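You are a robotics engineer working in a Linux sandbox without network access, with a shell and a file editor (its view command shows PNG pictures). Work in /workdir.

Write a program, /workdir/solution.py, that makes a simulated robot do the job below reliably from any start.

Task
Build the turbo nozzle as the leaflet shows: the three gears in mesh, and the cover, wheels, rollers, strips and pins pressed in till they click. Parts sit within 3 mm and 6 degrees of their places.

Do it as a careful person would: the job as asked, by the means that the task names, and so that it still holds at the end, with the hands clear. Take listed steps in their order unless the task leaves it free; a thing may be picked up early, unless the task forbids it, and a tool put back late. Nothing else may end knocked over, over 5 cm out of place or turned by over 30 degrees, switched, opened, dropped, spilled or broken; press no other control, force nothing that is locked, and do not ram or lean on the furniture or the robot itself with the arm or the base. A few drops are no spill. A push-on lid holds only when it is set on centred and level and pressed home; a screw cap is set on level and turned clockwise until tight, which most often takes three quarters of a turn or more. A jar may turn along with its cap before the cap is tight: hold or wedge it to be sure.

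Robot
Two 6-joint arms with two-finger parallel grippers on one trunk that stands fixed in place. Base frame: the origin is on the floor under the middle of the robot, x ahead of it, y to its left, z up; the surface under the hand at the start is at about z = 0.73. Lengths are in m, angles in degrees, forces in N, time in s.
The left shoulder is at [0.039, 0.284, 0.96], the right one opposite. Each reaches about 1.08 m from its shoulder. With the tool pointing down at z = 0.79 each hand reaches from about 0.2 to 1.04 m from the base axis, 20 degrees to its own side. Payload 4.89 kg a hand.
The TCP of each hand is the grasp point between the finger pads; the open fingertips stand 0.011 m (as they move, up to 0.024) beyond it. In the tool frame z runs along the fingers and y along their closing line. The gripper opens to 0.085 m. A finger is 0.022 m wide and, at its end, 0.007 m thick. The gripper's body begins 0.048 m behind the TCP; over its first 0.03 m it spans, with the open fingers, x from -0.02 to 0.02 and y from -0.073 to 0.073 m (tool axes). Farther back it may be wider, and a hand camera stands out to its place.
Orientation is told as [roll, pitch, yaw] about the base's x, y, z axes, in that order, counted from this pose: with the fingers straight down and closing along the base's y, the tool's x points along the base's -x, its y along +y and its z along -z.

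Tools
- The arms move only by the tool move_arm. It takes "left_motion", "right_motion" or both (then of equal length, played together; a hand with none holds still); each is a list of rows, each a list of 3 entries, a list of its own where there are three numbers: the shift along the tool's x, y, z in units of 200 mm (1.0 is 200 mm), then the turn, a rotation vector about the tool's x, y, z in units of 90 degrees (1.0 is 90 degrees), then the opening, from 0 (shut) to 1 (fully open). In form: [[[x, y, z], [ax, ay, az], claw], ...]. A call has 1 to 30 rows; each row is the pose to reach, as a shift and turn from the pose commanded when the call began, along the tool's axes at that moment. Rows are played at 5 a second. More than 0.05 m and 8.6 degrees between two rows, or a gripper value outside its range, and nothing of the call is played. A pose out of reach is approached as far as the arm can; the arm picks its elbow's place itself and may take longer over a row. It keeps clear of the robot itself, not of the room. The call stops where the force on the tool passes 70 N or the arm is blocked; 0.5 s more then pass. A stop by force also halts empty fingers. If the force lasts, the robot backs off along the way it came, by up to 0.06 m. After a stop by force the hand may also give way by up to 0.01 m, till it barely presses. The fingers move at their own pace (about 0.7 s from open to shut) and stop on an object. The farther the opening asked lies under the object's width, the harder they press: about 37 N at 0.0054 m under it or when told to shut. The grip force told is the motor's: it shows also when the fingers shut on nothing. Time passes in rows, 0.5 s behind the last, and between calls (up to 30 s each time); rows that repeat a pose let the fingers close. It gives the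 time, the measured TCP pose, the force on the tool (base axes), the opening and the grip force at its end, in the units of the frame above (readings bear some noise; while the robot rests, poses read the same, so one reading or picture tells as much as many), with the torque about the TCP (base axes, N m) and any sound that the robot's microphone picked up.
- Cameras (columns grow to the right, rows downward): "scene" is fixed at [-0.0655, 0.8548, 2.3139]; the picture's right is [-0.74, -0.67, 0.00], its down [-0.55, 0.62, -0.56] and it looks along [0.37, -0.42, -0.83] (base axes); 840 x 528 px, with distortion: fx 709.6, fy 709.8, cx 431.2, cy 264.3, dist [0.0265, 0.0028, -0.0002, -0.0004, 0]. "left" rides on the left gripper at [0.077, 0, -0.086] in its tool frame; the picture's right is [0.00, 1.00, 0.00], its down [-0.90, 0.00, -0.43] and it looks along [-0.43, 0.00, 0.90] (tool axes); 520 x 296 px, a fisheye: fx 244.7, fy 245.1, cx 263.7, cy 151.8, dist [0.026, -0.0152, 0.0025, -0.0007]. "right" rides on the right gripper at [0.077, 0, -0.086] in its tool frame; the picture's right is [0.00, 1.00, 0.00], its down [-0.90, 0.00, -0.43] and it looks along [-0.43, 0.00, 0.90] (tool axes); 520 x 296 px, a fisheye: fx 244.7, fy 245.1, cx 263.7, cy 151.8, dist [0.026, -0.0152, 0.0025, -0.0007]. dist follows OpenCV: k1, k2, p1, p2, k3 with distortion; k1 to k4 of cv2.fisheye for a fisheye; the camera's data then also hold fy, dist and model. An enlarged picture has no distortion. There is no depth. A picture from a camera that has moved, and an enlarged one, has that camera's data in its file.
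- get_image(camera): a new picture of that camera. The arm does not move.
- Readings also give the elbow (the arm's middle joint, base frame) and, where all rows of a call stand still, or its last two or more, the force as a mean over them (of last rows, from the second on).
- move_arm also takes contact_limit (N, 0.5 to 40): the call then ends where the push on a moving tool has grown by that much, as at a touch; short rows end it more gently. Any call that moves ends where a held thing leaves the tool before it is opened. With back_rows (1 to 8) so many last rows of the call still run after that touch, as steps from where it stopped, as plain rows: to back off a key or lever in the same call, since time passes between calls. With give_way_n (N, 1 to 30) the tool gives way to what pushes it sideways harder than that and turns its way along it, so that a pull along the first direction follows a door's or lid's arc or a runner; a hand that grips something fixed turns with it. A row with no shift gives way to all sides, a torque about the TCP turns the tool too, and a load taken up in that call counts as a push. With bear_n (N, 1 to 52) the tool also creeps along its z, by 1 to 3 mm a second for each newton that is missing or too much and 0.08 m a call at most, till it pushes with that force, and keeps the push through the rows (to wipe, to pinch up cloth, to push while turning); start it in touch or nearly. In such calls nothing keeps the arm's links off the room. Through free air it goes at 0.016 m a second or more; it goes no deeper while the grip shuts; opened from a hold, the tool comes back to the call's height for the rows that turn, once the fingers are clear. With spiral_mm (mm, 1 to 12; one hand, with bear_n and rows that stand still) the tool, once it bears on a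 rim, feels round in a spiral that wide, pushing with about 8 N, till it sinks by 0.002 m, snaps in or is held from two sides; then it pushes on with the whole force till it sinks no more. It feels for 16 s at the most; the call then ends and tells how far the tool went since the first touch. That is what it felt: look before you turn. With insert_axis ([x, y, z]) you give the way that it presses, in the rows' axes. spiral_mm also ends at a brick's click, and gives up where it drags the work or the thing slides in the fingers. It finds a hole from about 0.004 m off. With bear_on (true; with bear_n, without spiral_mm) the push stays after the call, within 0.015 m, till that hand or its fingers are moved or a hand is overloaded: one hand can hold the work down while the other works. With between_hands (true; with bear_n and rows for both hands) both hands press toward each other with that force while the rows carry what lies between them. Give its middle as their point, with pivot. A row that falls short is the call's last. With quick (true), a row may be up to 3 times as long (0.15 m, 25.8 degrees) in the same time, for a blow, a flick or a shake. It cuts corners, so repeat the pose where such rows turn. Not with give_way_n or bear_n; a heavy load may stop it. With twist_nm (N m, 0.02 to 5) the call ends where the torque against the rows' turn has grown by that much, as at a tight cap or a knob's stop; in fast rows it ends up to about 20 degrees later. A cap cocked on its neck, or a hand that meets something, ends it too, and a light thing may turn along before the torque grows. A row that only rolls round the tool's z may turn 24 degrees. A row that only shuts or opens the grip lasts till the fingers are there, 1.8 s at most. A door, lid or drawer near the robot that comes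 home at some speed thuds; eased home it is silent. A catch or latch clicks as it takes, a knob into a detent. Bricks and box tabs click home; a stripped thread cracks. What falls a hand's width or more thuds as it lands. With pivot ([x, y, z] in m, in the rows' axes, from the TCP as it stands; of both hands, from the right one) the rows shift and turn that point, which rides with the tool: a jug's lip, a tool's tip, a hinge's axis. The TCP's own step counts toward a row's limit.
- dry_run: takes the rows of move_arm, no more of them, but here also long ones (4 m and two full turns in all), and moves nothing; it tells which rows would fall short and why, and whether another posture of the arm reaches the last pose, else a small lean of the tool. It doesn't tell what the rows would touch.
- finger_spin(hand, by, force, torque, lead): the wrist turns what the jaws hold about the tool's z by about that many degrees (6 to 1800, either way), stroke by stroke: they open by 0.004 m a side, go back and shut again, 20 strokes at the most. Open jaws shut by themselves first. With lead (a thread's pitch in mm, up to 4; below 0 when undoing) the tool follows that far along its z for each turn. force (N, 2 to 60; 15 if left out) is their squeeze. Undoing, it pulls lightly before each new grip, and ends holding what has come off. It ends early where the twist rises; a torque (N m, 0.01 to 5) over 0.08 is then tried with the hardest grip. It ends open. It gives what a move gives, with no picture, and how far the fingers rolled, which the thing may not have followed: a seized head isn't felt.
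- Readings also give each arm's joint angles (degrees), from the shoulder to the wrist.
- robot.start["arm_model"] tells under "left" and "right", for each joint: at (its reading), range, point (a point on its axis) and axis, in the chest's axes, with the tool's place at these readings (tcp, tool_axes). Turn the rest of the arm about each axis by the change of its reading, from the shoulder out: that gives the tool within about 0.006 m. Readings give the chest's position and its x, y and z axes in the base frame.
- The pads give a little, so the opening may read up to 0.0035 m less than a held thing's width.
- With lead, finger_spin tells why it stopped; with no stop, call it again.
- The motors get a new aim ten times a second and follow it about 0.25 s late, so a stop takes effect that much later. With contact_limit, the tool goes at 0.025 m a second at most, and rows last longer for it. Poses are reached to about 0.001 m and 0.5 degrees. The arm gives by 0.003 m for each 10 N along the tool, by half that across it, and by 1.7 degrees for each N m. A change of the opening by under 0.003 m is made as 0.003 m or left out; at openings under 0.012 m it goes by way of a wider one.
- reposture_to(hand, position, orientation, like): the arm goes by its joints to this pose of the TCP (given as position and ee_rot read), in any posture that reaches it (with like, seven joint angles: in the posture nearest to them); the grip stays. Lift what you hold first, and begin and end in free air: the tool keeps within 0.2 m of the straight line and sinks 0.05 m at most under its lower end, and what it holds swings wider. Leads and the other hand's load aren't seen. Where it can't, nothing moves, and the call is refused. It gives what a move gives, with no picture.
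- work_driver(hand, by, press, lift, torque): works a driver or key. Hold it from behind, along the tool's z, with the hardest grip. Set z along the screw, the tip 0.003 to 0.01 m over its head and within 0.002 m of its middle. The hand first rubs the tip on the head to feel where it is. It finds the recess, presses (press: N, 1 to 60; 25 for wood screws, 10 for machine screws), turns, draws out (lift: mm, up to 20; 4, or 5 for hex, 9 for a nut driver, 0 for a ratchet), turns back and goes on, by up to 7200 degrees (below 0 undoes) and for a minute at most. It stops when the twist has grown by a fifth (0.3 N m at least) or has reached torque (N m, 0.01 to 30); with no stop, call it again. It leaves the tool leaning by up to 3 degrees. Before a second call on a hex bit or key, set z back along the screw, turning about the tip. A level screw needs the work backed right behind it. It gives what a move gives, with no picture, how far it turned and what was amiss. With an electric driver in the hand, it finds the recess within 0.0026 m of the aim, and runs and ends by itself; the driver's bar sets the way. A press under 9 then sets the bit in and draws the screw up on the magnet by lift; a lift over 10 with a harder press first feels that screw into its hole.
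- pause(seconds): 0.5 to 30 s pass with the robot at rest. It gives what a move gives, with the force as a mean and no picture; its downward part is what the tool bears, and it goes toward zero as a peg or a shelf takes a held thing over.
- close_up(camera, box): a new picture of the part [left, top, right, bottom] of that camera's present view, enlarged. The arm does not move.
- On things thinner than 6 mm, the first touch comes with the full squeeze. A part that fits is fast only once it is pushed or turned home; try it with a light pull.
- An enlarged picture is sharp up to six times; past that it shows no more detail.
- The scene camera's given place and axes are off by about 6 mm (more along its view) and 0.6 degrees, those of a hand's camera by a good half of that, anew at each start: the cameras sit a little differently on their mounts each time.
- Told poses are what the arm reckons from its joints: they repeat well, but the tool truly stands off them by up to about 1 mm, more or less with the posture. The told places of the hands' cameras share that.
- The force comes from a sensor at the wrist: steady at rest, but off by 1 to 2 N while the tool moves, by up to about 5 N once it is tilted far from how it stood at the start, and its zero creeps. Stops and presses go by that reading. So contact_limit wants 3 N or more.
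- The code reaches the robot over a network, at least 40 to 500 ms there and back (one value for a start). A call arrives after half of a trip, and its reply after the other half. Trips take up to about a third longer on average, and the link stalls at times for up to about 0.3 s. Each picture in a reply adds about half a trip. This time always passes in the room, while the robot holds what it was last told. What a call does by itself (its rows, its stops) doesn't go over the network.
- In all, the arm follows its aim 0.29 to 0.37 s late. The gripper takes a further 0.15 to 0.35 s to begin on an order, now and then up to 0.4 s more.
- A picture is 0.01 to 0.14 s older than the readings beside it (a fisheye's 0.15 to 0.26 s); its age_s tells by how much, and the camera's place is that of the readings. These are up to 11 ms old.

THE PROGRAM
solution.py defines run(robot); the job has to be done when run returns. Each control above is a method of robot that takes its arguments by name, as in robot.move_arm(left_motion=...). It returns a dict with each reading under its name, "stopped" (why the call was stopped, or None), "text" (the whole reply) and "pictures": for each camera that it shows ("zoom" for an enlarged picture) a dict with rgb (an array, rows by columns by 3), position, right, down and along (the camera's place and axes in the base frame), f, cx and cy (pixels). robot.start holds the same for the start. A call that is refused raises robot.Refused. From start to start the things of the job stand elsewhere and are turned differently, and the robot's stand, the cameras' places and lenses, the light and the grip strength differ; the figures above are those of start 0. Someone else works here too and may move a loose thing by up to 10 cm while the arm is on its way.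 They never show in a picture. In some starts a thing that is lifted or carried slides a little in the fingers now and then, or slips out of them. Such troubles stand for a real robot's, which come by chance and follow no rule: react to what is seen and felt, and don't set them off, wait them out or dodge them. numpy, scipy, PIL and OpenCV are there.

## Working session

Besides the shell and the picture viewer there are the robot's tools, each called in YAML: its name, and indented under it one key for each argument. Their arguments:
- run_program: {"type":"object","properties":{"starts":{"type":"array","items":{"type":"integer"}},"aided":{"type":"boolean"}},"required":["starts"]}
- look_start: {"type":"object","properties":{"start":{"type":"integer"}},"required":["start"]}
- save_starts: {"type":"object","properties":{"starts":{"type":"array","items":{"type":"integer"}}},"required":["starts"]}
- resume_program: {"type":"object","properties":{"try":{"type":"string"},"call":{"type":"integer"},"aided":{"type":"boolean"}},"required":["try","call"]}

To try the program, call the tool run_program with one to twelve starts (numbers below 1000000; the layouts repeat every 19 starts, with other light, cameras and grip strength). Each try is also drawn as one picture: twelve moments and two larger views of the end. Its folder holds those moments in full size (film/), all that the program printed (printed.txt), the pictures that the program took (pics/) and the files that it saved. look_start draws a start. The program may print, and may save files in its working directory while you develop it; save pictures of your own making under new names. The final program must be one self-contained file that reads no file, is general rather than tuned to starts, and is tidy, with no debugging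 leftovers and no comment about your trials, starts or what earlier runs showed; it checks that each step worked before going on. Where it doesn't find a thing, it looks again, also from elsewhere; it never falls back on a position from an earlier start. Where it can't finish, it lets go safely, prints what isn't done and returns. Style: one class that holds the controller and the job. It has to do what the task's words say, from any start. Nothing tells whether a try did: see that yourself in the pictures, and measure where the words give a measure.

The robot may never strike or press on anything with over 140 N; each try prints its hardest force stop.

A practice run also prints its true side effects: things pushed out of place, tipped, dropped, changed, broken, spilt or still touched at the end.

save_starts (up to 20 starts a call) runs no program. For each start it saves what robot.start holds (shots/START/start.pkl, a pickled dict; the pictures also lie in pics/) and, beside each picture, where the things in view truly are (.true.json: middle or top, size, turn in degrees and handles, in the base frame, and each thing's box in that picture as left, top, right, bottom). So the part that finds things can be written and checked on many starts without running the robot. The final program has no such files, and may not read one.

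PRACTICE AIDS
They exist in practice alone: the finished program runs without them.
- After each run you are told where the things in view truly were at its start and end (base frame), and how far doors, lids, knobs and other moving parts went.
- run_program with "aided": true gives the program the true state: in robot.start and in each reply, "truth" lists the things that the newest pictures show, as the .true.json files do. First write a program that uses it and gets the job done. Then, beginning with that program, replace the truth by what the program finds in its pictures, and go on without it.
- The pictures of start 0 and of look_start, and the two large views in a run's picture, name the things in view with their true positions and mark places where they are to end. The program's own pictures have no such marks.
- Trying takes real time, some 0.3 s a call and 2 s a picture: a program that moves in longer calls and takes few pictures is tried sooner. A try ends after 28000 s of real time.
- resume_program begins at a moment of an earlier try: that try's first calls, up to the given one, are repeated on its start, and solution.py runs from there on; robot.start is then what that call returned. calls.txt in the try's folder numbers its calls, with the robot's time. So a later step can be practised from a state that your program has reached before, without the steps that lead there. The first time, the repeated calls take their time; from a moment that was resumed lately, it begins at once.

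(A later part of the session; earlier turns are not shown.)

```bash
cd /workdir; cat dev/f_plan.py; cat dev/b_parts.py
```

```text
# ---------------------------------------------------------------- planning grips (housing's frame)

CELL, MAP_REACH, TALLEST = 0.5, 190, 52.0
MARGINS, MARGIN_COSTS = (0.6, 1.3, 2.5, 4.5), (np.inf, 5.0, 1.8, 0.6, 0.0)
HOVER, RELEASE_GAP, PUSH_LENGTH = 32.0, 4.0, 36.0


def relief(placed, middle):
    """Height maps of the scene around a spot, one for each margin; placed lists (solids, pose, growth)."""
    corner = middle[:2] - MAP_REACH
    ticks = np.arange(0, 2 * MAP_REACH, CELL)
    grid = np.stack(np.meshgrid(corner[0] + ticks, corner[1] + ticks, indexing='ij'), -1).astype(np.float32)
    top = level_at(grid).astype(np.float32)
    for solids, T, growth in placed:
        for solid in solids:
            spots = carry(T, solid.corners)[:, :2] - corner
            low, high = np.clip([(spots.min(0) - growth) / CELL, (spots.max(0) + growth) / CELL + 2], 0, len(ticks)).astype(int)
            window = np.s_[low[0]:high[0], low[1]:high[1]]
            normals = solid.normals @ T[:3, :3].T
            rise = np.where(np.abs(normals[:, 2]) < 1e-4, 1e-4, normals[:, 2])
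            heights = (solid.offsets + growth + normals @ T[:3, 3] - grid[window] @ normals[:, :2].T) / rise
            roof, floor = heights[..., rise > 0].min(-1), heights[..., rise < 0].max(-1)
            top[window] = np.where(roof >= floor, np.maximum(top[window], roof), top[window])
    maps = []
    for margin in MARGINS:
        size = 2 * int(round(margin / CELL)) + 1
        level = cv2.dilate(top, cv2.getStructuringElement(cv2.MORPH_ELLIPSE, (size, size))) + min(margin, 0.5 * margin + 0.7)
        maps.append(np.pad(level, 1, constant_values=TALLEST))
    return Record(corner=corner - 1.5 * CELL, maps=np.stack(maps).reshape(len(MARGINS), -1), size=len(ticks) + 2)


def skin(solids, spacing):
    """Points spread over the surfaces of some solids."""
    points = []
    for solid in solids:
        for a, b, c in solid.corners[ConvexHull(solid.corners).simplices]:
            count = int(max(np.linalg.norm(b - a), np.linalg.norm(c - a), np.linalg.norm(c - b)) / spacing) + 1
            u, v = (w.reshape(-1, 1) / count for w in np.triu_indices(count + 1))
            points.append(a + v * (b - a) + u * (c - b))
    points = np.vstack([solid.corners for solid in solids] + points)
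    return points[np.sort(np.unique(np.floor(points / spacing), axis=0, return_index=True)[1])]


@lru_cache(maxsize=None)
def hand_points(opening):
    """Points on the gripper: those near the fingertips, and the rest."""
    linkage, tip = linkage_solids(opening), fingertip(opening)
    fingers = np.vstack([skin(pad_solids(opening)[2:], 2.5), skin([linkage[0], linkage[2]], 4.0)])
    pads = np.vstack([solid.corners for solid in pad_solids(opening)])
    near = np.vstack([pads, fingers[fingers[:, 2] > tip - 14]])
    far = np.vstack([fingers[fingers[:, 2] <= tip - 14][::2], skin([linkage[1], linkage[3]], 10), skin(linkage[4:7], 12),
                     skin(linkage[7:], 45)])
    return near.astype(np.float32), far.astype(np.float32)


@lru_cache(maxsize=None)
def hand_corners(opening):
    corners = np.vstack([solid.corners for solid in pad_solids(opening) + linkage_solids(opening)])
    return corners[ConvexHull(corners).vertices]


def placed_points(poses, points):
    return points @ poses[..., :3, :3].swapaxes(-1, -2).astype(np.float32) + poses[..., None, :3, 3].astype(np.float32)


def cells_under(ground, points):
    cells = np.clip(((points[..., :2] - ground.corner) / CELL).astype(np.int32), 0, ground.size - 1)
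    return cells[..., 0] * ground.size + cells[..., 1]


def margins_kept(ground, poses, points):
    """For each tool pose, how many of the margins the points keep from the scene."""
    world = placed_points(poses, points)
    cells = cells_under(ground, world)
    return sum((world[..., 2] > level[cells]).all(-1).astype(int) for level in ground.maps)


def room_to_spare(arm, poses, leaflet, opening=40):
    """How far, at tool poses, the arm stays from the end of its reach, the leaflet, the walls and the table."""
    stance = posture(arm, arm.frame @ poses)
    links = carry(inverse(arm.frame), stance.links)
    hand = placed_points(poses, hand_points(opening)[1][::4])
    gaps = [stance.spare, links[..., 2].min(-1) - 125]
    for points, margin in ((links, 70), (hand, 8)):
        nearest = np.minimum(depth_outside(leaflet, points), np.minimum(BACK_WALL - points[..., 0], points[..., 1] - SIDE_WALL))
        gaps.append(nearest.min(-1) - margin)
    return np.min(gaps, 0)


@lru_cache(maxsize=None)
def grips_for(name):
    """All tool poses (in the part's frame) that hold a kind of part, with their widths and how poor each is."""
    kind = KINDS[name]
    body = skin(kind.model.solids, 2.0)
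    poses, widths, costs = [], [], []
    for hold in kind.holds:
        closing, middle = np.eye(3)[hold.axis], hold.contact.mean(0)
        wider = body[np.abs((body - middle) @ closing) > hold.width / 2 + 0.4]
        wider = wider[np.abs((wider - middle) @ closing) < hold.width / 2 + 14]
        for angle in [0] if kind.turned and hold.axis == 1 else np.arange(0, 360, 7.5):
            ahead = spin(closing, angle) @ (-Z if hold.axis < 2 else X)
            across = np.cross(closing, ahead)
            first = np.min((hold.contact - middle) @ ahead)
            for depth in first + np.array([3.5, 4.5, 5.5, 6.5, 8, 10, 12, 15, 19]):
                for offset in (0, -3, 3, -6, 6, -9, 9):
                    tip = middle + depth * ahead + offset * across
                    inside = [pad_margin((tip - points) @ ahead, (points - tip) @ across) for points in (hold.contact, wider)]
                    bite, touching = inside[0].max(), hold.contact[inside[0] > 0.5]
                    palm = body[((tip - body) @ ahead > 55) & (np.abs((body - tip) @ across) < 22)]
                    if bite < 2.5 or np.any(inside[1] > -1.2) or len(palm):
                        continue
                    spread = np.sqrt(touching.var(0).sum())
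                    cost = 0.25 * max(6 - bite, 0) ** 2 + 0.6 * max(4.5 - spread, 0) + (offset / 9) ** 2
                    for s in (1, -1):
                        poses.append(pose(np.c_[s * across, s * closing, ahead], tip - fingertip(hold.width) * ahead))
                        widths.append(hold.width)
                        costs.append(cost + hold.cost)
    return Record(poses=np.array(poses), widths=np.array(widths), costs=np.array(costs))


def pad_margin(behind, sideways):
    """How far points lie inside the outline of a pad, given their distances behind its tip and beside its middle."""
    edge = 11 - np.abs(sideways)
    return np.minimum(np.minimum(behind, edge), (behind + edge - 3) / np.sqrt(2))


def levelled(kind, T):
    """A turned part's pose, rolled about its axis so that its x lies level."""
    if not kind.turned:
        return T
    level = unit(np.cross(T[:3, 1], Z)) if abs(T[2, 1]) < 0.999 else unit(np.cross(T[:3, 1], np.cross(X, T[:3, 1])))
    return pose(np.c_[level, T[:3, 1], np.cross(level, T[:3, 1])], T[:3, 3])


def look_alikes(kind, T):
    """All poses in which the part fills the same room as in pose T."""
    rolls = np.arange(0, 360, 7.5) if kind.turned else [0]
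    return np.array([levelled(kind, T) @ pose(twin @ spin(Y, roll)) for twin in kind.twins for roll in rolls])


def rolled_like(kind, T, other):
    """A turned part's pose, rolled about its axis to come nearest to another pose."""
    return T @ turn(Y, rotvec(inverse(T) @ other)[1]) if kind.turned else T


def misplacement(kind, T, other):
    """How far any point of a part lies between two of its poses; a turned part may roll."""
    corners = kind.model.corners
    return np.linalg.norm(carry(rolled_like(kind, T, other), corners) - carry(other, corners), axis=1).max()


def lean_costs(tools, weight):
    """A cost for tool poses that lean, most of all when one finger lies over the other."""
    tilt, slope = np.degrees(np.arccos(np.clip(-tools[..., 2, 2], -1, 1))), np.degrees(np.arcsin(np.abs(tools[..., 2, 1]).clip(0, 1)))
    return np.where((tilt < 62) & (slope < 42), weight * (tilt / 30) ** 2 + (slope / 14) ** 2, np.inf)


def stance_costs(arm, site, tools, width):
    """The costs of tool poses at a site where the jaws close on or let go of a width, and the opening for each."""
    best, openings = np.full(len(tools), np.inf), np.zeros(len(tools))
    corners = placed_points(tools, hand_corners(round(width)))
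    live = np.flatnonzero(corners[..., 2].min(-1) > TABLE_LEVEL + 0.5)
    kept = margins_kept(site.ground, tools[live], hand_points(round(width))[0])
    live, kept = live[kept > 0], kept[kept > 0]
    spare = np.minimum(*(room_to_spare(arm, tools[live] @ shift(0, 0, -back), site.leaflet) for back in (0, HOVER + 20)))
    live, kept, spare = live[spare > 0], kept[spare > 0], spare[spare > 0]
    stance = posture(arm, arm.frame @ tools[live])
    extra = (stance.angles[:, 3] / 170) ** 2 + np.maximum(1 - spare / 25, 0)
    for failed in site.failed:
        alike = np.abs(np.sum(tools[live, :3, 1:3] * failed[:3, 1:3], 1)).min(-1) > np.cos(np.radians(12))
        extra = extra + 4 * (alike & (np.linalg.norm(tools[live, :3, 3] - failed[:3, 3], axis=1) < 14))
    for gap, gap_cost in site.gaps:
        opening = round(min(width + gap, FULL_OPENING))
        near, far = (margins_kept(site.ground, tools[live], points) for points in hand_points(opening))
        costs = np.take(MARGIN_COSTS, np.minimum(np.minimum(kept, near), np.take((0, 0, 1, 2, 4), far))) + gap_cost + extra
        better = costs < best[live]
        best[live[better]], openings[live[better]] = costs[better], opening
    return best, openings


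def clear_at(arm, site, tool, width):
    """Whether the hand fits at a site in a pose that was not planned; the fingertips may just graze."""
    tools = np.array([shift(offset) @ tool for offset in 1.2 * np.array([Z, Z + X, Z - X, Z + Y, Z - Y])])
    return np.isfinite(stance_costs(arm, site, tools, width)[0] + lean_costs(tools, 0.0)).any()


def plan_transfer(arm, kind, source, target, ceiling=40.0):
    """The best grip that takes a part from one site to another: its cost, its width and, for both sites, the
    part's pose, the tool's pose and the opening. None if there is no such grip."""
    grips = grips_for(kind.name)
    sites = (target, source)
    leans = []
    for site in sites:
        rows = np.einsum('sj,gjk->gsk', site.poses[:, 2, :3], grips.poses[:, :3, :3])
        leans.append(lean_costs(np.broadcast_to(rows[..., None, :], rows.shape[:2] + (3, 3)), site.weight) + site.costs)
    bounds = grips.costs + leans[0].min(1) + leans[1].min(1)
    order = np.argsort(bounds, kind='stable')
    best = None
    for start in range(0, len(order), 60):
        chunk = order[start:start + 60]
        chunk = chunk[bounds[chunk] < ceiling - 0.3]
        for width in np.unique(grips.widths[chunk]):
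            batch, totals, ends = chunk[grips.widths[chunk] == width], bounds.copy(), []
            for site, lean in zip(sites, leans):
                extra = lean[batch] - lean[batch].min(1, keepdims=True)
                rows, columns = np.nonzero(extra < np.minimum(ceiling - totals[batch], 6)[:, None])
                costs, openings = np.full(extra.shape, np.inf), np.zeros(extra.shape)
                costs[rows, columns], openings[rows, columns] = \
                    stance_costs(arm, site, site.poses[columns] @ grips.poses[batch[rows]], width)
                chosen = np.argmin(costs + extra, 1)
                totals[batch] += (costs + extra)[np.arange(len(batch)), chosen]
                ends.append((site.poses[chosen], openings[np.arange(len(batch)), chosen]))
            i = np.argmin(totals[batch])
            if totals[batch[i]] < ceiling:
                ceiling, grip = totals[batch[i]], grips.poses[batch[i]]
                put, take = (Record(part=parts[i], tool=parts[i] @ grip, opening=openings[i]) for parts, openings in ends)
                best = Record(arm=arm, cost=ceiling, grip=grip, width=width, take=take, put=put, site=target, final=False)
    return best


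def site_of(poses, placed, leaflet, taking, costs=0.0, failed=()):
    """Where a part lies or is to lie, with the scene around it and the tool poses that did not work there."""
    gaps = ((12, 0.0), (8, 0.5), (5, 1.5)) if taking else ((7, 0.0), (RELEASE_GAP, 0.5))
    return Record(poses=poses, ground=relief(placed, poses[0, :3, 3]), leaflet=leaflet, gaps=gaps, costs=costs,
                  weight=1.0 if taking else 1.3, failed=failed)


def free_spots(placed, leaflet, near, side):
    """Roomy spots on the board or the table for setting a part down, the best first."""
    spots = np.stack(np.meshgrid(np.arange(-190.0, 200, 10), side * np.arange(-40.0, 500 if side > 0 else 380, 10), [0.0]), -1).reshape(-1, 3)
    room = np.abs(depth_outside(box(BOARD_X, BOARD_Y, (-200, 200)), spots)) + 12
    room = np.minimum(room, depth_outside(leaflet, spots) - 30)
    for solids, T, _ in placed:
        outlines = [solid.corners for solid in solids] if len(solids) < 100 else [np.vstack([s.corners for s in solids])]
        for corners in outlines:
            low, high = (end(carry(T, corners)[:, :2], 0) for end in (np.min, np.max))
            room = np.minimum(room, np.linalg.norm(np.maximum(np.maximum(low - spots[:, :2], spots[:, :2] - high), 0), axis=1))
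    merit = np.minimum(room, 75) - 0.06 * np.linalg.norm(spots[:, :2] - near[:2], axis=1) - 12 * ~on_board(spots)
    chosen = []
    for spot in spots[np.argsort(-merit)][:400]:
        if len(chosen) < 3 and all(np.linalg.norm(spot - other) > 70 for other in chosen):
            chosen.append(spot)
    return chosen


def set_down_site(kind, spot, placed, leaflet, side):
    """The ways to leave a part at a spot; those from which it is easily built in cost least. A part on its side is
    best taken again with its top toward the arm's own side, where the hand has room to lean."""
    poses, costs = [], []
    for rank, stand in enumerate(kind.stands):
        for yaw in range(-180, 180, 30):
            for roll in (0, 180) if kind.turned else (0,):
                poses.append(resting_pose(kind, spin(Z, yaw) @ stand @ spin(Y, roll), spot))
                costs.append(10 * rank + 3 * (1 - side * poses[-1][1, 2]) if rank else 0.4 * abs(np.sin(np.radians(yaw))))
    return site_of(np.array(poses), placed, leaflet, False, np.array(costs))


def plan_push(arm, thing, placed, leaflet, failed):
    """The tool poses between which the shut fingertips push a part toward open ground; None if they can't."""
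    middle, body = carry(thing.T, thing.kind.middle), carry(thing.T, skin(thing.kind.model.solids, 2.0))
    placed, low, high = placed + [([leaflet], np.eye(4), 0.0)], body[:, 2].min(), body[:, 2].max()
    before, after = (site_of(thing.T[None], placed + part, leaflet, True, failed=failed)
                     for part in ([(thing.kind.model.solids, thing.T, 1.0)], []))
    before.gaps = after.gaps = ((0, 0.0),)
    heights = after.ground.maps[0]
    crowding = cv2.GaussianBlur(np.clip(heights - low - 2, 0, 20).reshape(after.ground.size, -1), (0, 0), 15 / CELL).ravel()
    strokes, costs = [], []
    for heading in range(0, 360, 15):
        ahead, aside = spin(Z, heading)[:, :2].T
        swept = body + np.arange(4, PUSH_LENGTH, 3)[:, None, None] * ahead
        if np.any(swept[..., 2] + 3 < heights[cells_under(after.ground, swept)]):
            continue
        for level in np.linspace(min(low + 5, high - 3), high - 3, 4):
            met = body[(body[:, 2] > level + 1) & (np.abs((body - middle) @ aside) < 6)]
            for yaw, lean in product((0, 90, 180, 270), (0, -20, 20, -40, 40)) if len(met) else ():
                tip = np.r_[middle[:2], level] + np.min((met - middle) @ ahead) * ahead
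                T = pose(spin(Z, heading + yaw) @ spin(Y, lean) @ DOWN, tip) @ shift(0, 0, -fingertip(0))
                strokes.append([shift(way * ahead) @ T for way in np.linspace(-24, PUSH_LENGTH - 8, 6)])
                costs.append(3 * crowding[cells_under(after.ground, swept[-1])].mean() + 2 * (level - low) / (high - low))
    if not strokes:
        return None
    strokes = np.array(strokes)
    stances = [stance_costs(arm, after if i else before, strokes[:, i], 0)[0] for i in range(6)]
    costs = costs + np.max(stances, 0) + lean_costs(strokes[:, 0], 1.0)
    return strokes[np.argmin(costs), [0, -1]] if np.isfinite(costs.min()) else None


def flat_hold(axis, width, u, v, middle=0.0, where=None, cost=0.0):
    """A way to hold a part: the jaws close along an axis and touch it within the ranges u and v of the other two."""
    u, v = (a.ravel() for a in np.meshgrid(*(np.linspace(low, high, int(high - low) + 1) for low, high in (u, v))))
    keep = np.ones(len(u), bool) if where is None else where(u, v)
    return Record(axis=axis, width=width, cost=cost, contact=along(axis, middle, u[keep], v[keep]))


def rim_hold(radius, low, high):
    return flat_hold(0, 2 * radius, (low, high), (0, 0))


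def face_hold(width, radius):
    return flat_hold(1, width, (-radius, radius), (-radius, radius), where=lambda u, v: np.hypot(u, v) < radius)


def end_hold(length, middle=0.0):
    return flat_hold(1, length, (-1, 1), (-1, 1), middle, cost=4.0)


def part_kinds():
    """For each kind of part: its shape, its paints, the ways it may lie, its symmetries, its places in the
    housing, the ways to hold it and the ways to set it down, the handiest first."""
    flat_ways = [np.eye(3), spin(X, 90), spin(Y, 90), spin(X, 180)]
    round_ways = [np.eye(3), spin(X, 90), spin(X, 65)]
    half_turn = [np.eye(3), spin(Z, 180)]

    def kind(name, solids, paints, rests, twins, places, holds, stands, turned=False, clicks=False, entered=5.5, fringe=0.0,
             sidestep=0.0, step=1.5):
        model = shape(solids, step)
        low, high = model.corners.min(0), model.corners.max(0)
        return Record(name=name, model=model, paints=paints, rests=rests, twins=twins, places=places, holds=holds,
                      stands=stands, turned=turned, clicks=clicks, entered=entered, fringe=fringe, sidestep=sidestep,
                      middle=(low + high) / 2, radius=np.linalg.norm(high - low) / 2)

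    sole = [box((-28, -25), (-110, 110), (-12.6, 9.7))]
    for s in (-1, 1):
        sole += [box((s * 15, s * 28), (-110, 110), (9.7, 12.7)), box((-15, 15), (s * 88, s * 110), (9.7, 12.7)),
                 box((-25, 25), (s * 107, s * 110), (-12.6, 9.7)), box((25, 28), (s * 55, s * 110), (-12.6, 9.7)),
                 lathe(2, [(-12.6, 12.5), (-8.7, 12.5)], (0, s * 122), bores=[(-8.7, 7)]),
                 box((s * 17.5, s * 25.5), (-40, 40), (12.7, 13.3))]
    cover = [box((-26, 26), (-50, 50), (13.5, 16.4)), box((23.1, 26), (-50, 50), (-16.4, 13.5))]
    cover += [box((-26, 23.1), (s * 47.1, s * 50), (-16.4, 13.5)) for s in (-1, 1)]
    strip = [box((-5.9, 5.9), (-34.75, 34.75), (-10, 9.1)), box((-3.15, 3.15), (-33.25, 33.25), (9.1, 24))]
    upright = [np.eye(3)]
    return [
        kind('bearing block', fork(0, 0, 13, 4.4, 1, 17, 13, -17, 1.4), ['white'], flat_ways, half_turn,
             [shift(0, s * 97, 20) for s in (1, -1)],
             [flat_hold(0, 26, (-6.5, 6.5), (-17, 17)),
              flat_hold(1, 13, (-13, 13), (-17, 17), where=lambda u, v: (np.abs(u) > 4.4) | (v < 1))], flat_ways[:3]),
        kind('idler gear', [disc(12.4, -4, 4), rod(3, -9.5, 9.5)], ['white'], round_ways + [spin(X, 45)], half_turn,
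             [shift(30.6, -34, 25)], [rim_hold(12.7, -4, 4), face_hold(8, 12), end_hold(19)], upright, turned=True, step=1.2),
        kind('turbine', [disc(20, -15.6, 15.6), rod(3.5, -30, 23), disc(7.3, -38, -30)], ['yellow'],
             [spin(X, angle) for angle in (0, 20, 65, -60, -90)], upright, [shift(52.1, -0.3, 25)],
             [rim_hold(20, -15, 15), face_hold(31.2, 19)], upright, turned=True),
        kind('brush roll', [disc(12.2, -86.4, 86.4), disc(8, -90, 90), rod(4, -103, 103), disc(16.4, -38, -30)],
             ['orange'], upright, upright, [shift(0, 0, 25)], [rim_hold(15, -16, 16)], upright, turned=True, entered=4.0,
             fringe=2.5, step=2),
        kind('cover', cover, ['glass'], flat_ways + [spin(Y, -90)], upright, [shift(55, 0, 32.9)],
             [flat_hold(0, 52, (-16, 16), (13.5, 16.4))] +
             [flat_hold(1, 2.9, (-26, 4), (-16.4, 4), middle=s * 48.55, cost=2.0) for s in (1, -1)],
             [spin(Y, angle) for angle in (0, 90, 180)], clicks=True, entered=8.5, sidestep=0.2, step=1.8),
        kind('roller', [rod(9, -10, 10, 1.2), rod(2.5, -15.5, 15.5)], ['blue'], round_ways[:2] + [spin(X, 50)], half_turn,
             [shift(-39, s * 80, 34.6) for s in (1, -1)], [rim_hold(9, -8.8, 8.8), end_hold(31)], upright,
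             turned=True, clicks=True, entered=6.0, step=1.2),
        kind('bristle strip', strip, ['black'],
             upright + [spin(Y, angle) for angle in (90, 65, 115, 30)] + [spin(X, s * 18) @ spin(Y, 90) for s in (1, -1)],
             half_turn, [shift(36, s * 92, 21) for s in (1, -1)],
             [flat_hold(0, 12, (-20, 20), (-10, 10.5)), flat_hold(1, 70, (-5.6, 5.6), (-10, 9.5), cost=2.0),
              flat_hold(2, 34, (-3, 3), (8, 32), middle=7, cost=4.0), flat_hold(0, 6.4, (-20, 20), (10, 24), cost=9.0)],
             upright + [spin(Y, 90)], clicks=True, entered=4.4, step=1.2),
        kind('wheel', [rod(19, -6, 6, 1.5, bores=[(-6, 13), (6, 13)]), rod(3, -11.5, 11.5)], ['black', 'grey'],
             round_ways, half_turn, [shift(70.1, s * 88, 27) for s in (1, -1)],
             [rim_hold(19, -4.5, 4.5), face_hold(12, 17.5), end_hold(23)], upright, turned=True, clicks=True,
             entered=6.0),
        kind('sole', sole, ['red', 'black', 'grey', 'white'], upright, upright, [shift(0, 0, 29.3)],
             [flat_hold(0, 13, (-16, 16), (9.7, 12.7), middle=-21.5), flat_hold(0, 56, (-16, 16), (9.7, 12.7))],
             upright, entered=2.5, sidestep=-1.2, step=2),
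        kind('lock pin', [lathe(1, [(-9, 8.8), (7.5, 8.8), (9, 7.4)]), lathe(1, [(-23, 1.6), (-21.1, 2.9), (-9, 2.9)])],
             ['red'], [spin(X, angle) for angle in (0, 90, -90, 22, -25)], upright,
             [pose(spin(X, 90), (0, s * 122, 29.9)) for s in (1, -1)], [rim_hold(8.8, -9, 7.5), end_hold(32, -7)], upright,
             turned=True, clicks=True, entered=11.5, step=1.2),
    ]


KINDS = {kind.name: kind for kind in part_kinds()}
HOUSING, TRAY = shape(housing_solids() + fence_solids()), shape(housing_solids())
FENCES, HOLDERS = screen(fence_solids()), screen(holder_solids())
```

```bash
cd /workdir; cat dev/e_find.py
```

```text
# ---------------------------------------------------------------- finding parts by their paint
# A paint is a range of log(red / green) and log(blue / green), both counted from the board's grey,
# and a range of log brightness counted from the bare surface nearby.

PAINTS = {'red': ((0.62, 9), (-0.35, 0.3), (-9, 9)), 'orange': ((0.42, 0.8), (-9, -0.38), (-9, 9)),
          'yellow': ((0.0, 0.36), (-9, -0.7), (-9, 9)), 'blue': ((-9, -0.32), (0.38, 9), (-9, 9)),
          'glass': ((-0.45, -0.16), (0.05, 0.34), (-0.6, 9)), 'black': ((-0.11, 0.06), (-0.02, 0.17), (-9, -0.62)),
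          'grey': ((-0.11, -0.01), (0.05, 0.16), (-0.62, 9)), 'pale': ((-0.08, 0.07), (-0.09, 0.07), (-0.3, 9))}
WOOD = np.array([0.17, -0.29, -0.15])
GLARE = np.log([205, 245])  # over this range of brightness, colours fade toward white
SHRINK = 2
SURE, LIKELY = 0.95, 0.62


def tints(view):
    """Log red / green, log blue / green and log green of a picture, at reduced size."""
    small = cv2.resize(view.rgb.astype(np.float32), None, fx=1 / SHRINK, fy=1 / SHRINK, interpolation=cv2.INTER_AREA)
    red, green, blue = cv2.split(np.log(cv2.GaussianBlur(small, (0, 0), 0.8) + 1))
    return np.dstack([red - green, blue - green, green])


def small_pixels(view):
    rows, columns = np.indices(np.array(view.rgb.shape[:2]) // SHRINK)
    return (np.dstack([columns, rows]) + 0.5) * SHRINK - 0.5


def on_board(points, margin=0.0):
    return (points[..., 0] > BOARD_X[0] - margin) & (points[..., 0] < BOARD_X[1] + margin) & \
        (np.abs(points[..., 1]) < BOARD_Y[1] + margin)


def in_housing(point, margin=0.0):
    return -55 - margin < point[0] < 97 + margin and abs(point[1]) < 139 + margin


def level_at(points):
    return np.where(on_board(points), BOARD_LEVEL, TABLE_LEVEL)


def pixels_per_mm(view, point):
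    return view.f / max((point - view.camera[:3, 3]) @ view.camera[:3, 2], 1.0)


def stencil(view, solids, T, corner=(0, 0), cell=SHRINK, size=None):
    """The area that placed solids cover in the view, on a grid of cells that starts at a corner."""
    mask = np.zeros(np.array(view.rgb.shape[:2]) // SHRINK if size is None else size[::-1], np.uint8)
    for solid in solids:
        pixels = np.clip((project(view, carry(T, solid.corners)) - corner + 0.5) / cell - 0.5, -4000, 4000)
        cv2.fillConvexPoly(mask, cv2.convexHull(np.rint(pixels * 8).astype(np.int32)), 1, cv2.LINE_8, 3)
    return mask


def grown(mask, cells):
    return cv2.dilate(mask.astype(np.uint8), cv2.getStructuringElement(cv2.MORPH_ELLIPSE, (2 * int(cells) + 1,) * 2))


def backdrop(light, bare, size):
    """The brightness of a bare surface around each pixel, leaving out what stands out from it."""
    small = [cv2.resize(a.astype(np.float32), None, fx=0.25, fy=0.25, interpolation=cv2.INTER_NEAREST) for a in (light, bare)]
    level = usual = np.median(light[bare]) if bare.mean() > 0.01 else np.percentile(light, 80)
    for spread in (0.3, 0.12, 0.08):
        weight = small[1] / (1 + ((small[0] - level) / spread) ** 4)
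        total, count = (cv2.GaussianBlur(a, (0, 0), size / 4) for a in (weight * small[0], weight))
        level = (total + 0.003 * usual) / (count + 0.003)
    return cv2.resize(level, light.shape[::-1])


def outlined(light, area, reach):
    """The parts of an evenly coloured area that lie between sharp edges: a white thing may be no brighter than the board."""
    slope = np.hypot(*(cv2.Sobel(light, cv2.CV_32F, *d, scale=0.125) for d in ((1, 0), (0, 1))))
    inner = grown(~area, 2) == 0
    sharp = inner & (slope > max(0.025, 4 * np.median(slope[inner]) if inner.any() else 0))
    return area & (grown(grown(sharp, reach) == 0, reach) == 0)


def black_on_housing(view, tray):
    """In an area that shows the housing, a black part is about as dark but less blue. So is the floor beside the
    orange brush, but that lies in deep shade."""
    tint = cv2.GaussianBlur(tints(view), (0, 0), 1)
    blueness = tint[..., 1] - tint[..., 0]
    red, blue, light = cv2.split(tint - np.median(tint[tray & (blueness >= np.median(blueness[tray]))], 0))
    return (red - blue > 0.095) & (red < 0.15) & (blue > -0.18) & (light > -0.27) & (light < 0.55)


def paint_view(view, grey, blocked):
    """Add to a view a mask for each paint; blocked marks the pixels that show known things."""
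    hue, light = np.split(tints(view) - np.r_[grey, 0], [2], -1)
    fade = -grey * np.clip((light - GLARE[0]) / (GLARE[1] - GLARE[0]), 0, 1)
    hues = [hue - np.clip(hue, np.minimum(fade, 0), np.maximum(fade, 0)), hue]
    light, pixels = light[..., 0].astype(np.float32), small_pixels(view)
    scale = pixels_per_mm(view, on_level(view, np.array(view.rgb.shape[1::-1]) / 2, 0)) / SHRINK
    over_board = on_board(on_level(view, pixels, BOARD_LEVEL), 1.5)
    over_table = ~over_board & ~on_board(on_level(view, pixels, TABLE_LEVEL), 1.5)
    board = (np.abs(hues[0]).max(-1) < 0.06) & over_board & ~blocked
    wood = (np.abs(hue - WOOD[:2]).max(-1) < 0.1) & over_table & ~blocked
    level = light - np.where(over_board, backdrop(light, board, 16 * scale), backdrop(light, wood, 16 * scale) - WOOD[2])
    view.paints = {name: np.any([cv2.inRange(np.dstack([hue, level]), *np.array(ranges, float).T) for hue in hues], 0)
                   for name, ranges in PAINTS.items()}
    plain = over_table & (np.abs(hues[0] + (0, 0.02)).max(-1) < 0.1)
    view.paints['pale'] &= over_board
    view.paints['white'] = (view.paints['pale'] & (level > 0.1)) | (plain & (level > -0.55))
    view.paints['whitish'] = view.paints['white'] | outlined(light, view.paints['pale'] & ~blocked, 6 * scale)
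    view.paints['black'] |= plain & (level < -0.3)
    tray = (grown(stencil(view, TRAY.solids, np.eye(4)), 1) > 0) & ~blocked
    if tray.mean() > 0.02:
        view.paints['black'][tray], view.paints['grey'][tray] = black_on_housing(view, tray)[tray], False
    view.blocked, view.scale = blocked, scale
    return view


def by_outline(view, kind):
    """A white part may hardly stand out from the board; where it is sought above all, its outline has to do."""
    return kind is not None and view.sought is kind and kind.paints == ['white']


def paint_of(view, kind):
    return np.any([view.paints[name] for name in kind.paints], 0) & ~view.blocked


def paint_scores(view, kind, T, shifts):
    """For each shift in the picture: the painted share of the part's area less that of a band around it."""
    cell = max(1.0, kind.radius ** 0.5 / 2.6 * pixels_per_mm(view, T[:3, 3]))
    pixels = project(view, carry(T, kind.model.corners))
    corner = pixels.min(0) - 3 * cell
    size = np.minimum((pixels.max(0) - corner) / cell + 4, 200).astype(int)
    inside = stencil(view, kind.model.solids, T, corner, cell, size)
    if kind.name not in view.maps:
        seen = np.pad(np.dstack([paint_of(view, kind), ~view.blocked]).astype(np.float32), ((1, 1), (1, 1), (0, 0)))
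        view.maps[kind.name] = seen
    seen, shares = view.maps[kind.name], []
    for mask in (inside, grown(inside, 2) - inside):
        spots = (np.argwhere(mask)[:, ::-1] + 0.5) * cell + corner - 0.5
        spots = spots[::1 + len(spots) // 150]
        columns, rows = (np.clip(((spots[:, i] + shifts[:, i:i + 1] + 0.5) // SHRINK).astype(int) + 1, 0,
                                 seen.shape[1 - i] - 1) for i in (0, 1))
        painted, counted = seen.reshape(-1, 2)[rows * seen.shape[1] + columns].sum(1).T
        shares.append(painted / np.maximum(counted, 0.6 * len(spots) + 1e-6))
    return shares[0] - shares[1]


def resting_pose(kind, R, spot):
    """The part, turned by R, standing on the surface under a spot."""
    T = pose(R, spot - R @ kind.middle)
    corners = carry(T, kind.model.corners)
    return shift(0, 0, np.max(level_at(corners) - corners[:, 2])) @ T


def guesses(view, kind, pixel, reach, rotations, count):
    """The best few poses for a part that shows within reach (mm) of a pixel."""
    found = []
    for R in rotations:
        T = resting_pose(kind, R, on_level(view, pixel, 5.0))
        lift = shift(0, 0, 16 if in_housing(on_level(view, pixel, 25.0)) else 0)
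        T = lift @ resting_pose(kind, R, on_level(view, pixel, carry(lift @ T, kind.middle)[2]))
        scale = pixels_per_mm(view, T[:3, 3])
        step = max(1.0, kind.radius ** 0.5 / 3 * scale)
        shifts = square_of_shifts(reach * scale, max(2 * step, reach * scale / 6))
        best = shifts[np.argmax(paint_scores(view, kind, T, shifts))]
        shifts = best + square_of_shifts(max(3 * step, reach * scale / 6), step)
        scores = (0.25 if by_outline(view, kind) else 0.6) * paint_scores(view, kind, T, shifts)
        points, tangents = visible_lines(kind.model, T, view)
        if len(points) > 8:
            every = 1 + len(points) // 120
            pixels, normals = drawn_lines(view, T, points[::every], tangents[::every])
            scores += slide_scores(view, pixels, normals, shifts, max(2.0, min(1.5 * step, 8.0))) / len(pixels)
        middle = carry(T, kind.middle)
        moved = on_level(view, project(view, middle) + shifts[np.argmax(scores)], middle[2])
        found.append((scores.max(), shift(moved - middle) @ T))
    chosen = []
    for _, T in sorted(found, key=lambda item: -item[0]):
        if len(chosen) < count and all(apart(kind, T, other)[1] > 22 for other in chosen):
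            chosen.append(T)
    return chosen


def apart(kind, A, B):
    """The distance and the least angle between two poses of a part."""
    turns = [A[:3, :3] @ twin for twin in kind.twins]
    if kind.turned:
        angle = min(angle_between(R[:, 1], B[:3, 1]) for R in turns)
    else:
        angle = min(np.degrees(np.arccos(np.clip((np.sum(R * B[:3, :3]) - 1) / 2, -1, 1))) for R in turns)
    return np.linalg.norm(A[:3, 3] - B[:3, 3]), angle


@lru_cache(maxsize=None)
def resting_rotations(name):
    kind = KINDS[name]
    rotations = []
    for rest in kind.rests:
        for yaw in np.arange(0, 360, 6 if kind.radius > 80 else 10 if kind.radius > 35 else 15):
            T = pose(spin(Z, yaw) @ rest)
            if all(apart(kind, T, other)[1] > 5.5 for other in rotations):
                rotations.append(T)
    return [T[:3, :3] for T in rotations]


def deepened(kind, T, views):
    """The pose moved along the first view's line of sight to where the last view agrees best."""
    points, tangents = visible_lines(kind.model, T, views[-1])
    if len(views) < 2 or len(points) < 8:
        return T
    ray = unit(T[:3, 3] - views[0].camera[:3, 3])
    steps = np.arange(-24, 16.6, 1.5)
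    shifts = project(views[-1], T[:3, 3] + steps[:, None] * ray) - project(views[-1], T[:3, 3])
    shifts = np.rint(shifts).astype(int)
    pixels, normals = drawn_lines(views[-1], T, points, tangents)
    scores = slide_scores(views[-1], pixels, normals, shifts, 5.0) / len(points)
    scores += 0.6 * paint_scores(views[-1], kind, T, shifts) - 0.003 * np.abs(steps)
    return shift(steps[np.argmax(scores)] * ray) @ T


def rated(kind, fit, views):
    """A finding with a score that tells how well its edges and its paint show."""
    still = np.zeros((1, 2), int)
    shown = np.mean([in_picture(view, project(view, carry(fit.T, kind.model.corners))).mean() for view in views])
    paint = np.mean([paint_scores(view, kind, fit.T, still)[0] for view in views])
    if by_outline(views[0], kind):
        area = stencil(views[0], kind.model.solids, fit.T) > 0
        pale = views[0].paints['pale'][area].sum() / (area.sum() + 1)
        paint = max(paint, 0.45 * min(pale / 0.8, 1) ** 2)
    corners = carry(fit.T, kind.model.corners)
    gap = np.min(corners[:, 2] - np.where(on_board(corners, -2), BOARD_LEVEL, TABLE_LEVEL))
    score = fit.share * (0.7 + 0.3 * shown) + 0.5 * paint - max(0.45 - paint, 0) - 0.04 * max(-gap - 2, 0)
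    return Record(kind=kind, T=fit.T, score=score, share=fit.share, paint=paint, gap=gap, close=len(views) > 1)


def fitted(kind, T, views):
    coarse = kind.radius ** 0.5 / 1.6
    slack = (8, 8, 8, 20, 20, 20) if len(views) > 1 else (8, 8, 1.5, 6, 6, 20)
    return rated(kind, refine(kind.model, T, views, (coarse, 0.65 * coarse, 1.2, 0.7), slack), views)


def best_of(findings):
    return max(findings, key=lambda thing: thing.score)


def identify(kind, views, pixel, reach):
    """The best pose for a part of a kind near a pixel of the first view."""
    starts = guesses(views[0], kind, pixel, reach, resting_rotations(kind.name), 5 if len(views) > 1 else 2)
    if len(views) == 1:
        return best_of(fitted(kind, T, views) for T in starts)
    best = best_of(fitted(kind, T, views) for T in starts[:2] + [deepened(kind, T, views) for T in starts])
    lean = min(15.0, 500 / kind.radius)
    starts = [nudged(best.T, np.r_[0, 0, 0, lean * axis]) for axis in (X, -X, Y, -Y, 0 * Z)]
    starts += [best.T @ shift(0, slip, 0) for slip in (-8, -4, 4, 8) if kind.radius > 35]
    return best_of([best] + [fitted(kind, T, views) for T in starts])


def blobs(view, kind, free):
    """The pixels around which the kind's main paint gathers, the densest first."""
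    size = kind.radius / 2.5
    paint = view.paints['whitish' if by_outline(view, kind) else kind.paints[0]]
    density = cv2.GaussianBlur((paint & free).astype(np.float32), (0, 0), size * view.scale, borderType=cv2.BORDER_CONSTANT)
    span = 2 * int(size * view.scale) + 1
    peaks = np.argwhere((density >= cv2.dilate(density, np.ones((span, span)))) & (density > 1.3 / size))
    peaks = sorted(peaks, key=lambda peak: -density[tuple(peak)])[:9 if view.sought is kind else 5]
    return [(peak[::-1] + 0.5) * SHRINK - 0.5 for peak in peaks]


def footprint(thing):
    return cv2.convexHull(carry(thing.T, thing.kind.model.corners)[:, :2].astype(np.float32))


def gap_between(first, second):
    """How far two findings lie apart, as seen from above."""
    outlines = [footprint(first), footprint(second)]
    return min(-cv2.pointPolygonTest(outline, corner.tolist(), True)
               for outline, other in (outlines, outlines[::-1]) for corner in other[:, 0])


def overlap(first, second):
    """Whether two findings claim the same room, as seen from above."""
    outlines = [footprint(first), footprint(second)]
    shared = cv2.intersectConvexConvex(*outlines)[0]
    return shared > 0.45 * min(cv2.contourArea(outline) for outline in outlines)


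def search(view, kinds):
    """All parts of some kinds that show in a view."""
    found, free = [], ~view.blocked
    for kind in sorted(kinds, key=lambda kind: (kind.paints[0] in ('black', 'white'), -kind.radius)):
        for pixel in blobs(view, kind, free):
            thing = identify(kind, [view], pixel, 6 + kind.radius / 4)
            if thing.score > LIKELY and thing.paint > 0.25:
                found.append(thing)
            if thing.score > SURE:
                free = free & (grown(stencil(view, kind.model.solids, thing.T), 2) == 0)
    return found


def wall_shown(views, T):
    """How clearly the lower edge of the cover's long wall shows in those views that face it; middling if none does."""
    points, signs = along(1, np.arange(-42.0, 42, 1.5), 26, -16.4), []
    for view in views:
        eye = carry(inverse(T), view.camera[:3, 3])
        if eye[0] > 0.23 * eye[2]:
            offsets, clear = edge_offsets(view, *drawn_lines(view, T, points, Y), max(1.5 * pixels_per_mm(view, T[:3, 3]), 2))
            signs.append(np.mean(clear * np.exp(-0.5 * ((offsets - np.median(offsets)) / 1.5) ** 2)))
    return max(signs, default=0.3)


def leaflet_end(view, grey, side):
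    """How far the leaflet reaches to one side, or None if its end doesn't show."""
    ys = side * np.arange(100.0, 330, 3)
    points = np.stack([along(1, ys, LEAFLET_FOOT + LEAFLET_SLOPE * h, TABLE_LEVEL + h) for h in (12, 30, 50, 70)])
    pixels = project(view, points)
    tint = cv2.remap(tints(view), ((pixels + 0.5) / SHRINK - 0.5).astype(np.float32), None, cv2.INTER_LINEAR)
    votes = np.where(tint[..., 1] - grey[1] > 0.6 * WOOD[1], 1, -1) * in_picture(view, pixels)
    tally = np.cumsum(votes.sum(0))
    end = np.argmax(tally)
    return ys[end] if min(tally[end], tally[end] - tally[-1]) > 10 else None


def dark_tray(view, blocked, height):
    """Rough poses for the housing: the largest dark patch in a view from above."""
    light = tints(view)[..., 2]
    dark = (light < np.percentile(light[~blocked], 70) - 0.6) & ~blocked
    dark = cv2.morphologyEx(dark.astype(np.uint8), cv2.MORPH_CLOSE, np.ones((5, 5)))
    dark = cv2.morphologyEx(dark, cv2.MORPH_OPEN, np.ones((21, 21)))
    count, labels, stats, _ = cv2.connectedComponentsWithStats(dark)
    if count < 2:
        return []
    spots = on_level(view, small_pixels(view)[labels == 1 + np.argmax(stats[1:, 4])], height + 10)[:, :2]
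    middle, (length, width), yaw = cv2.minAreaRect(spots.astype(np.float32))
    yaw = (yaw + 90 * (length > width) + 90) % 180 - 90
    return [pose(spin(Z, yaw + off), (*middle, height)) @ shift(-21, 0, 0) for off in (0, -4, 4, -8, 8)]
```

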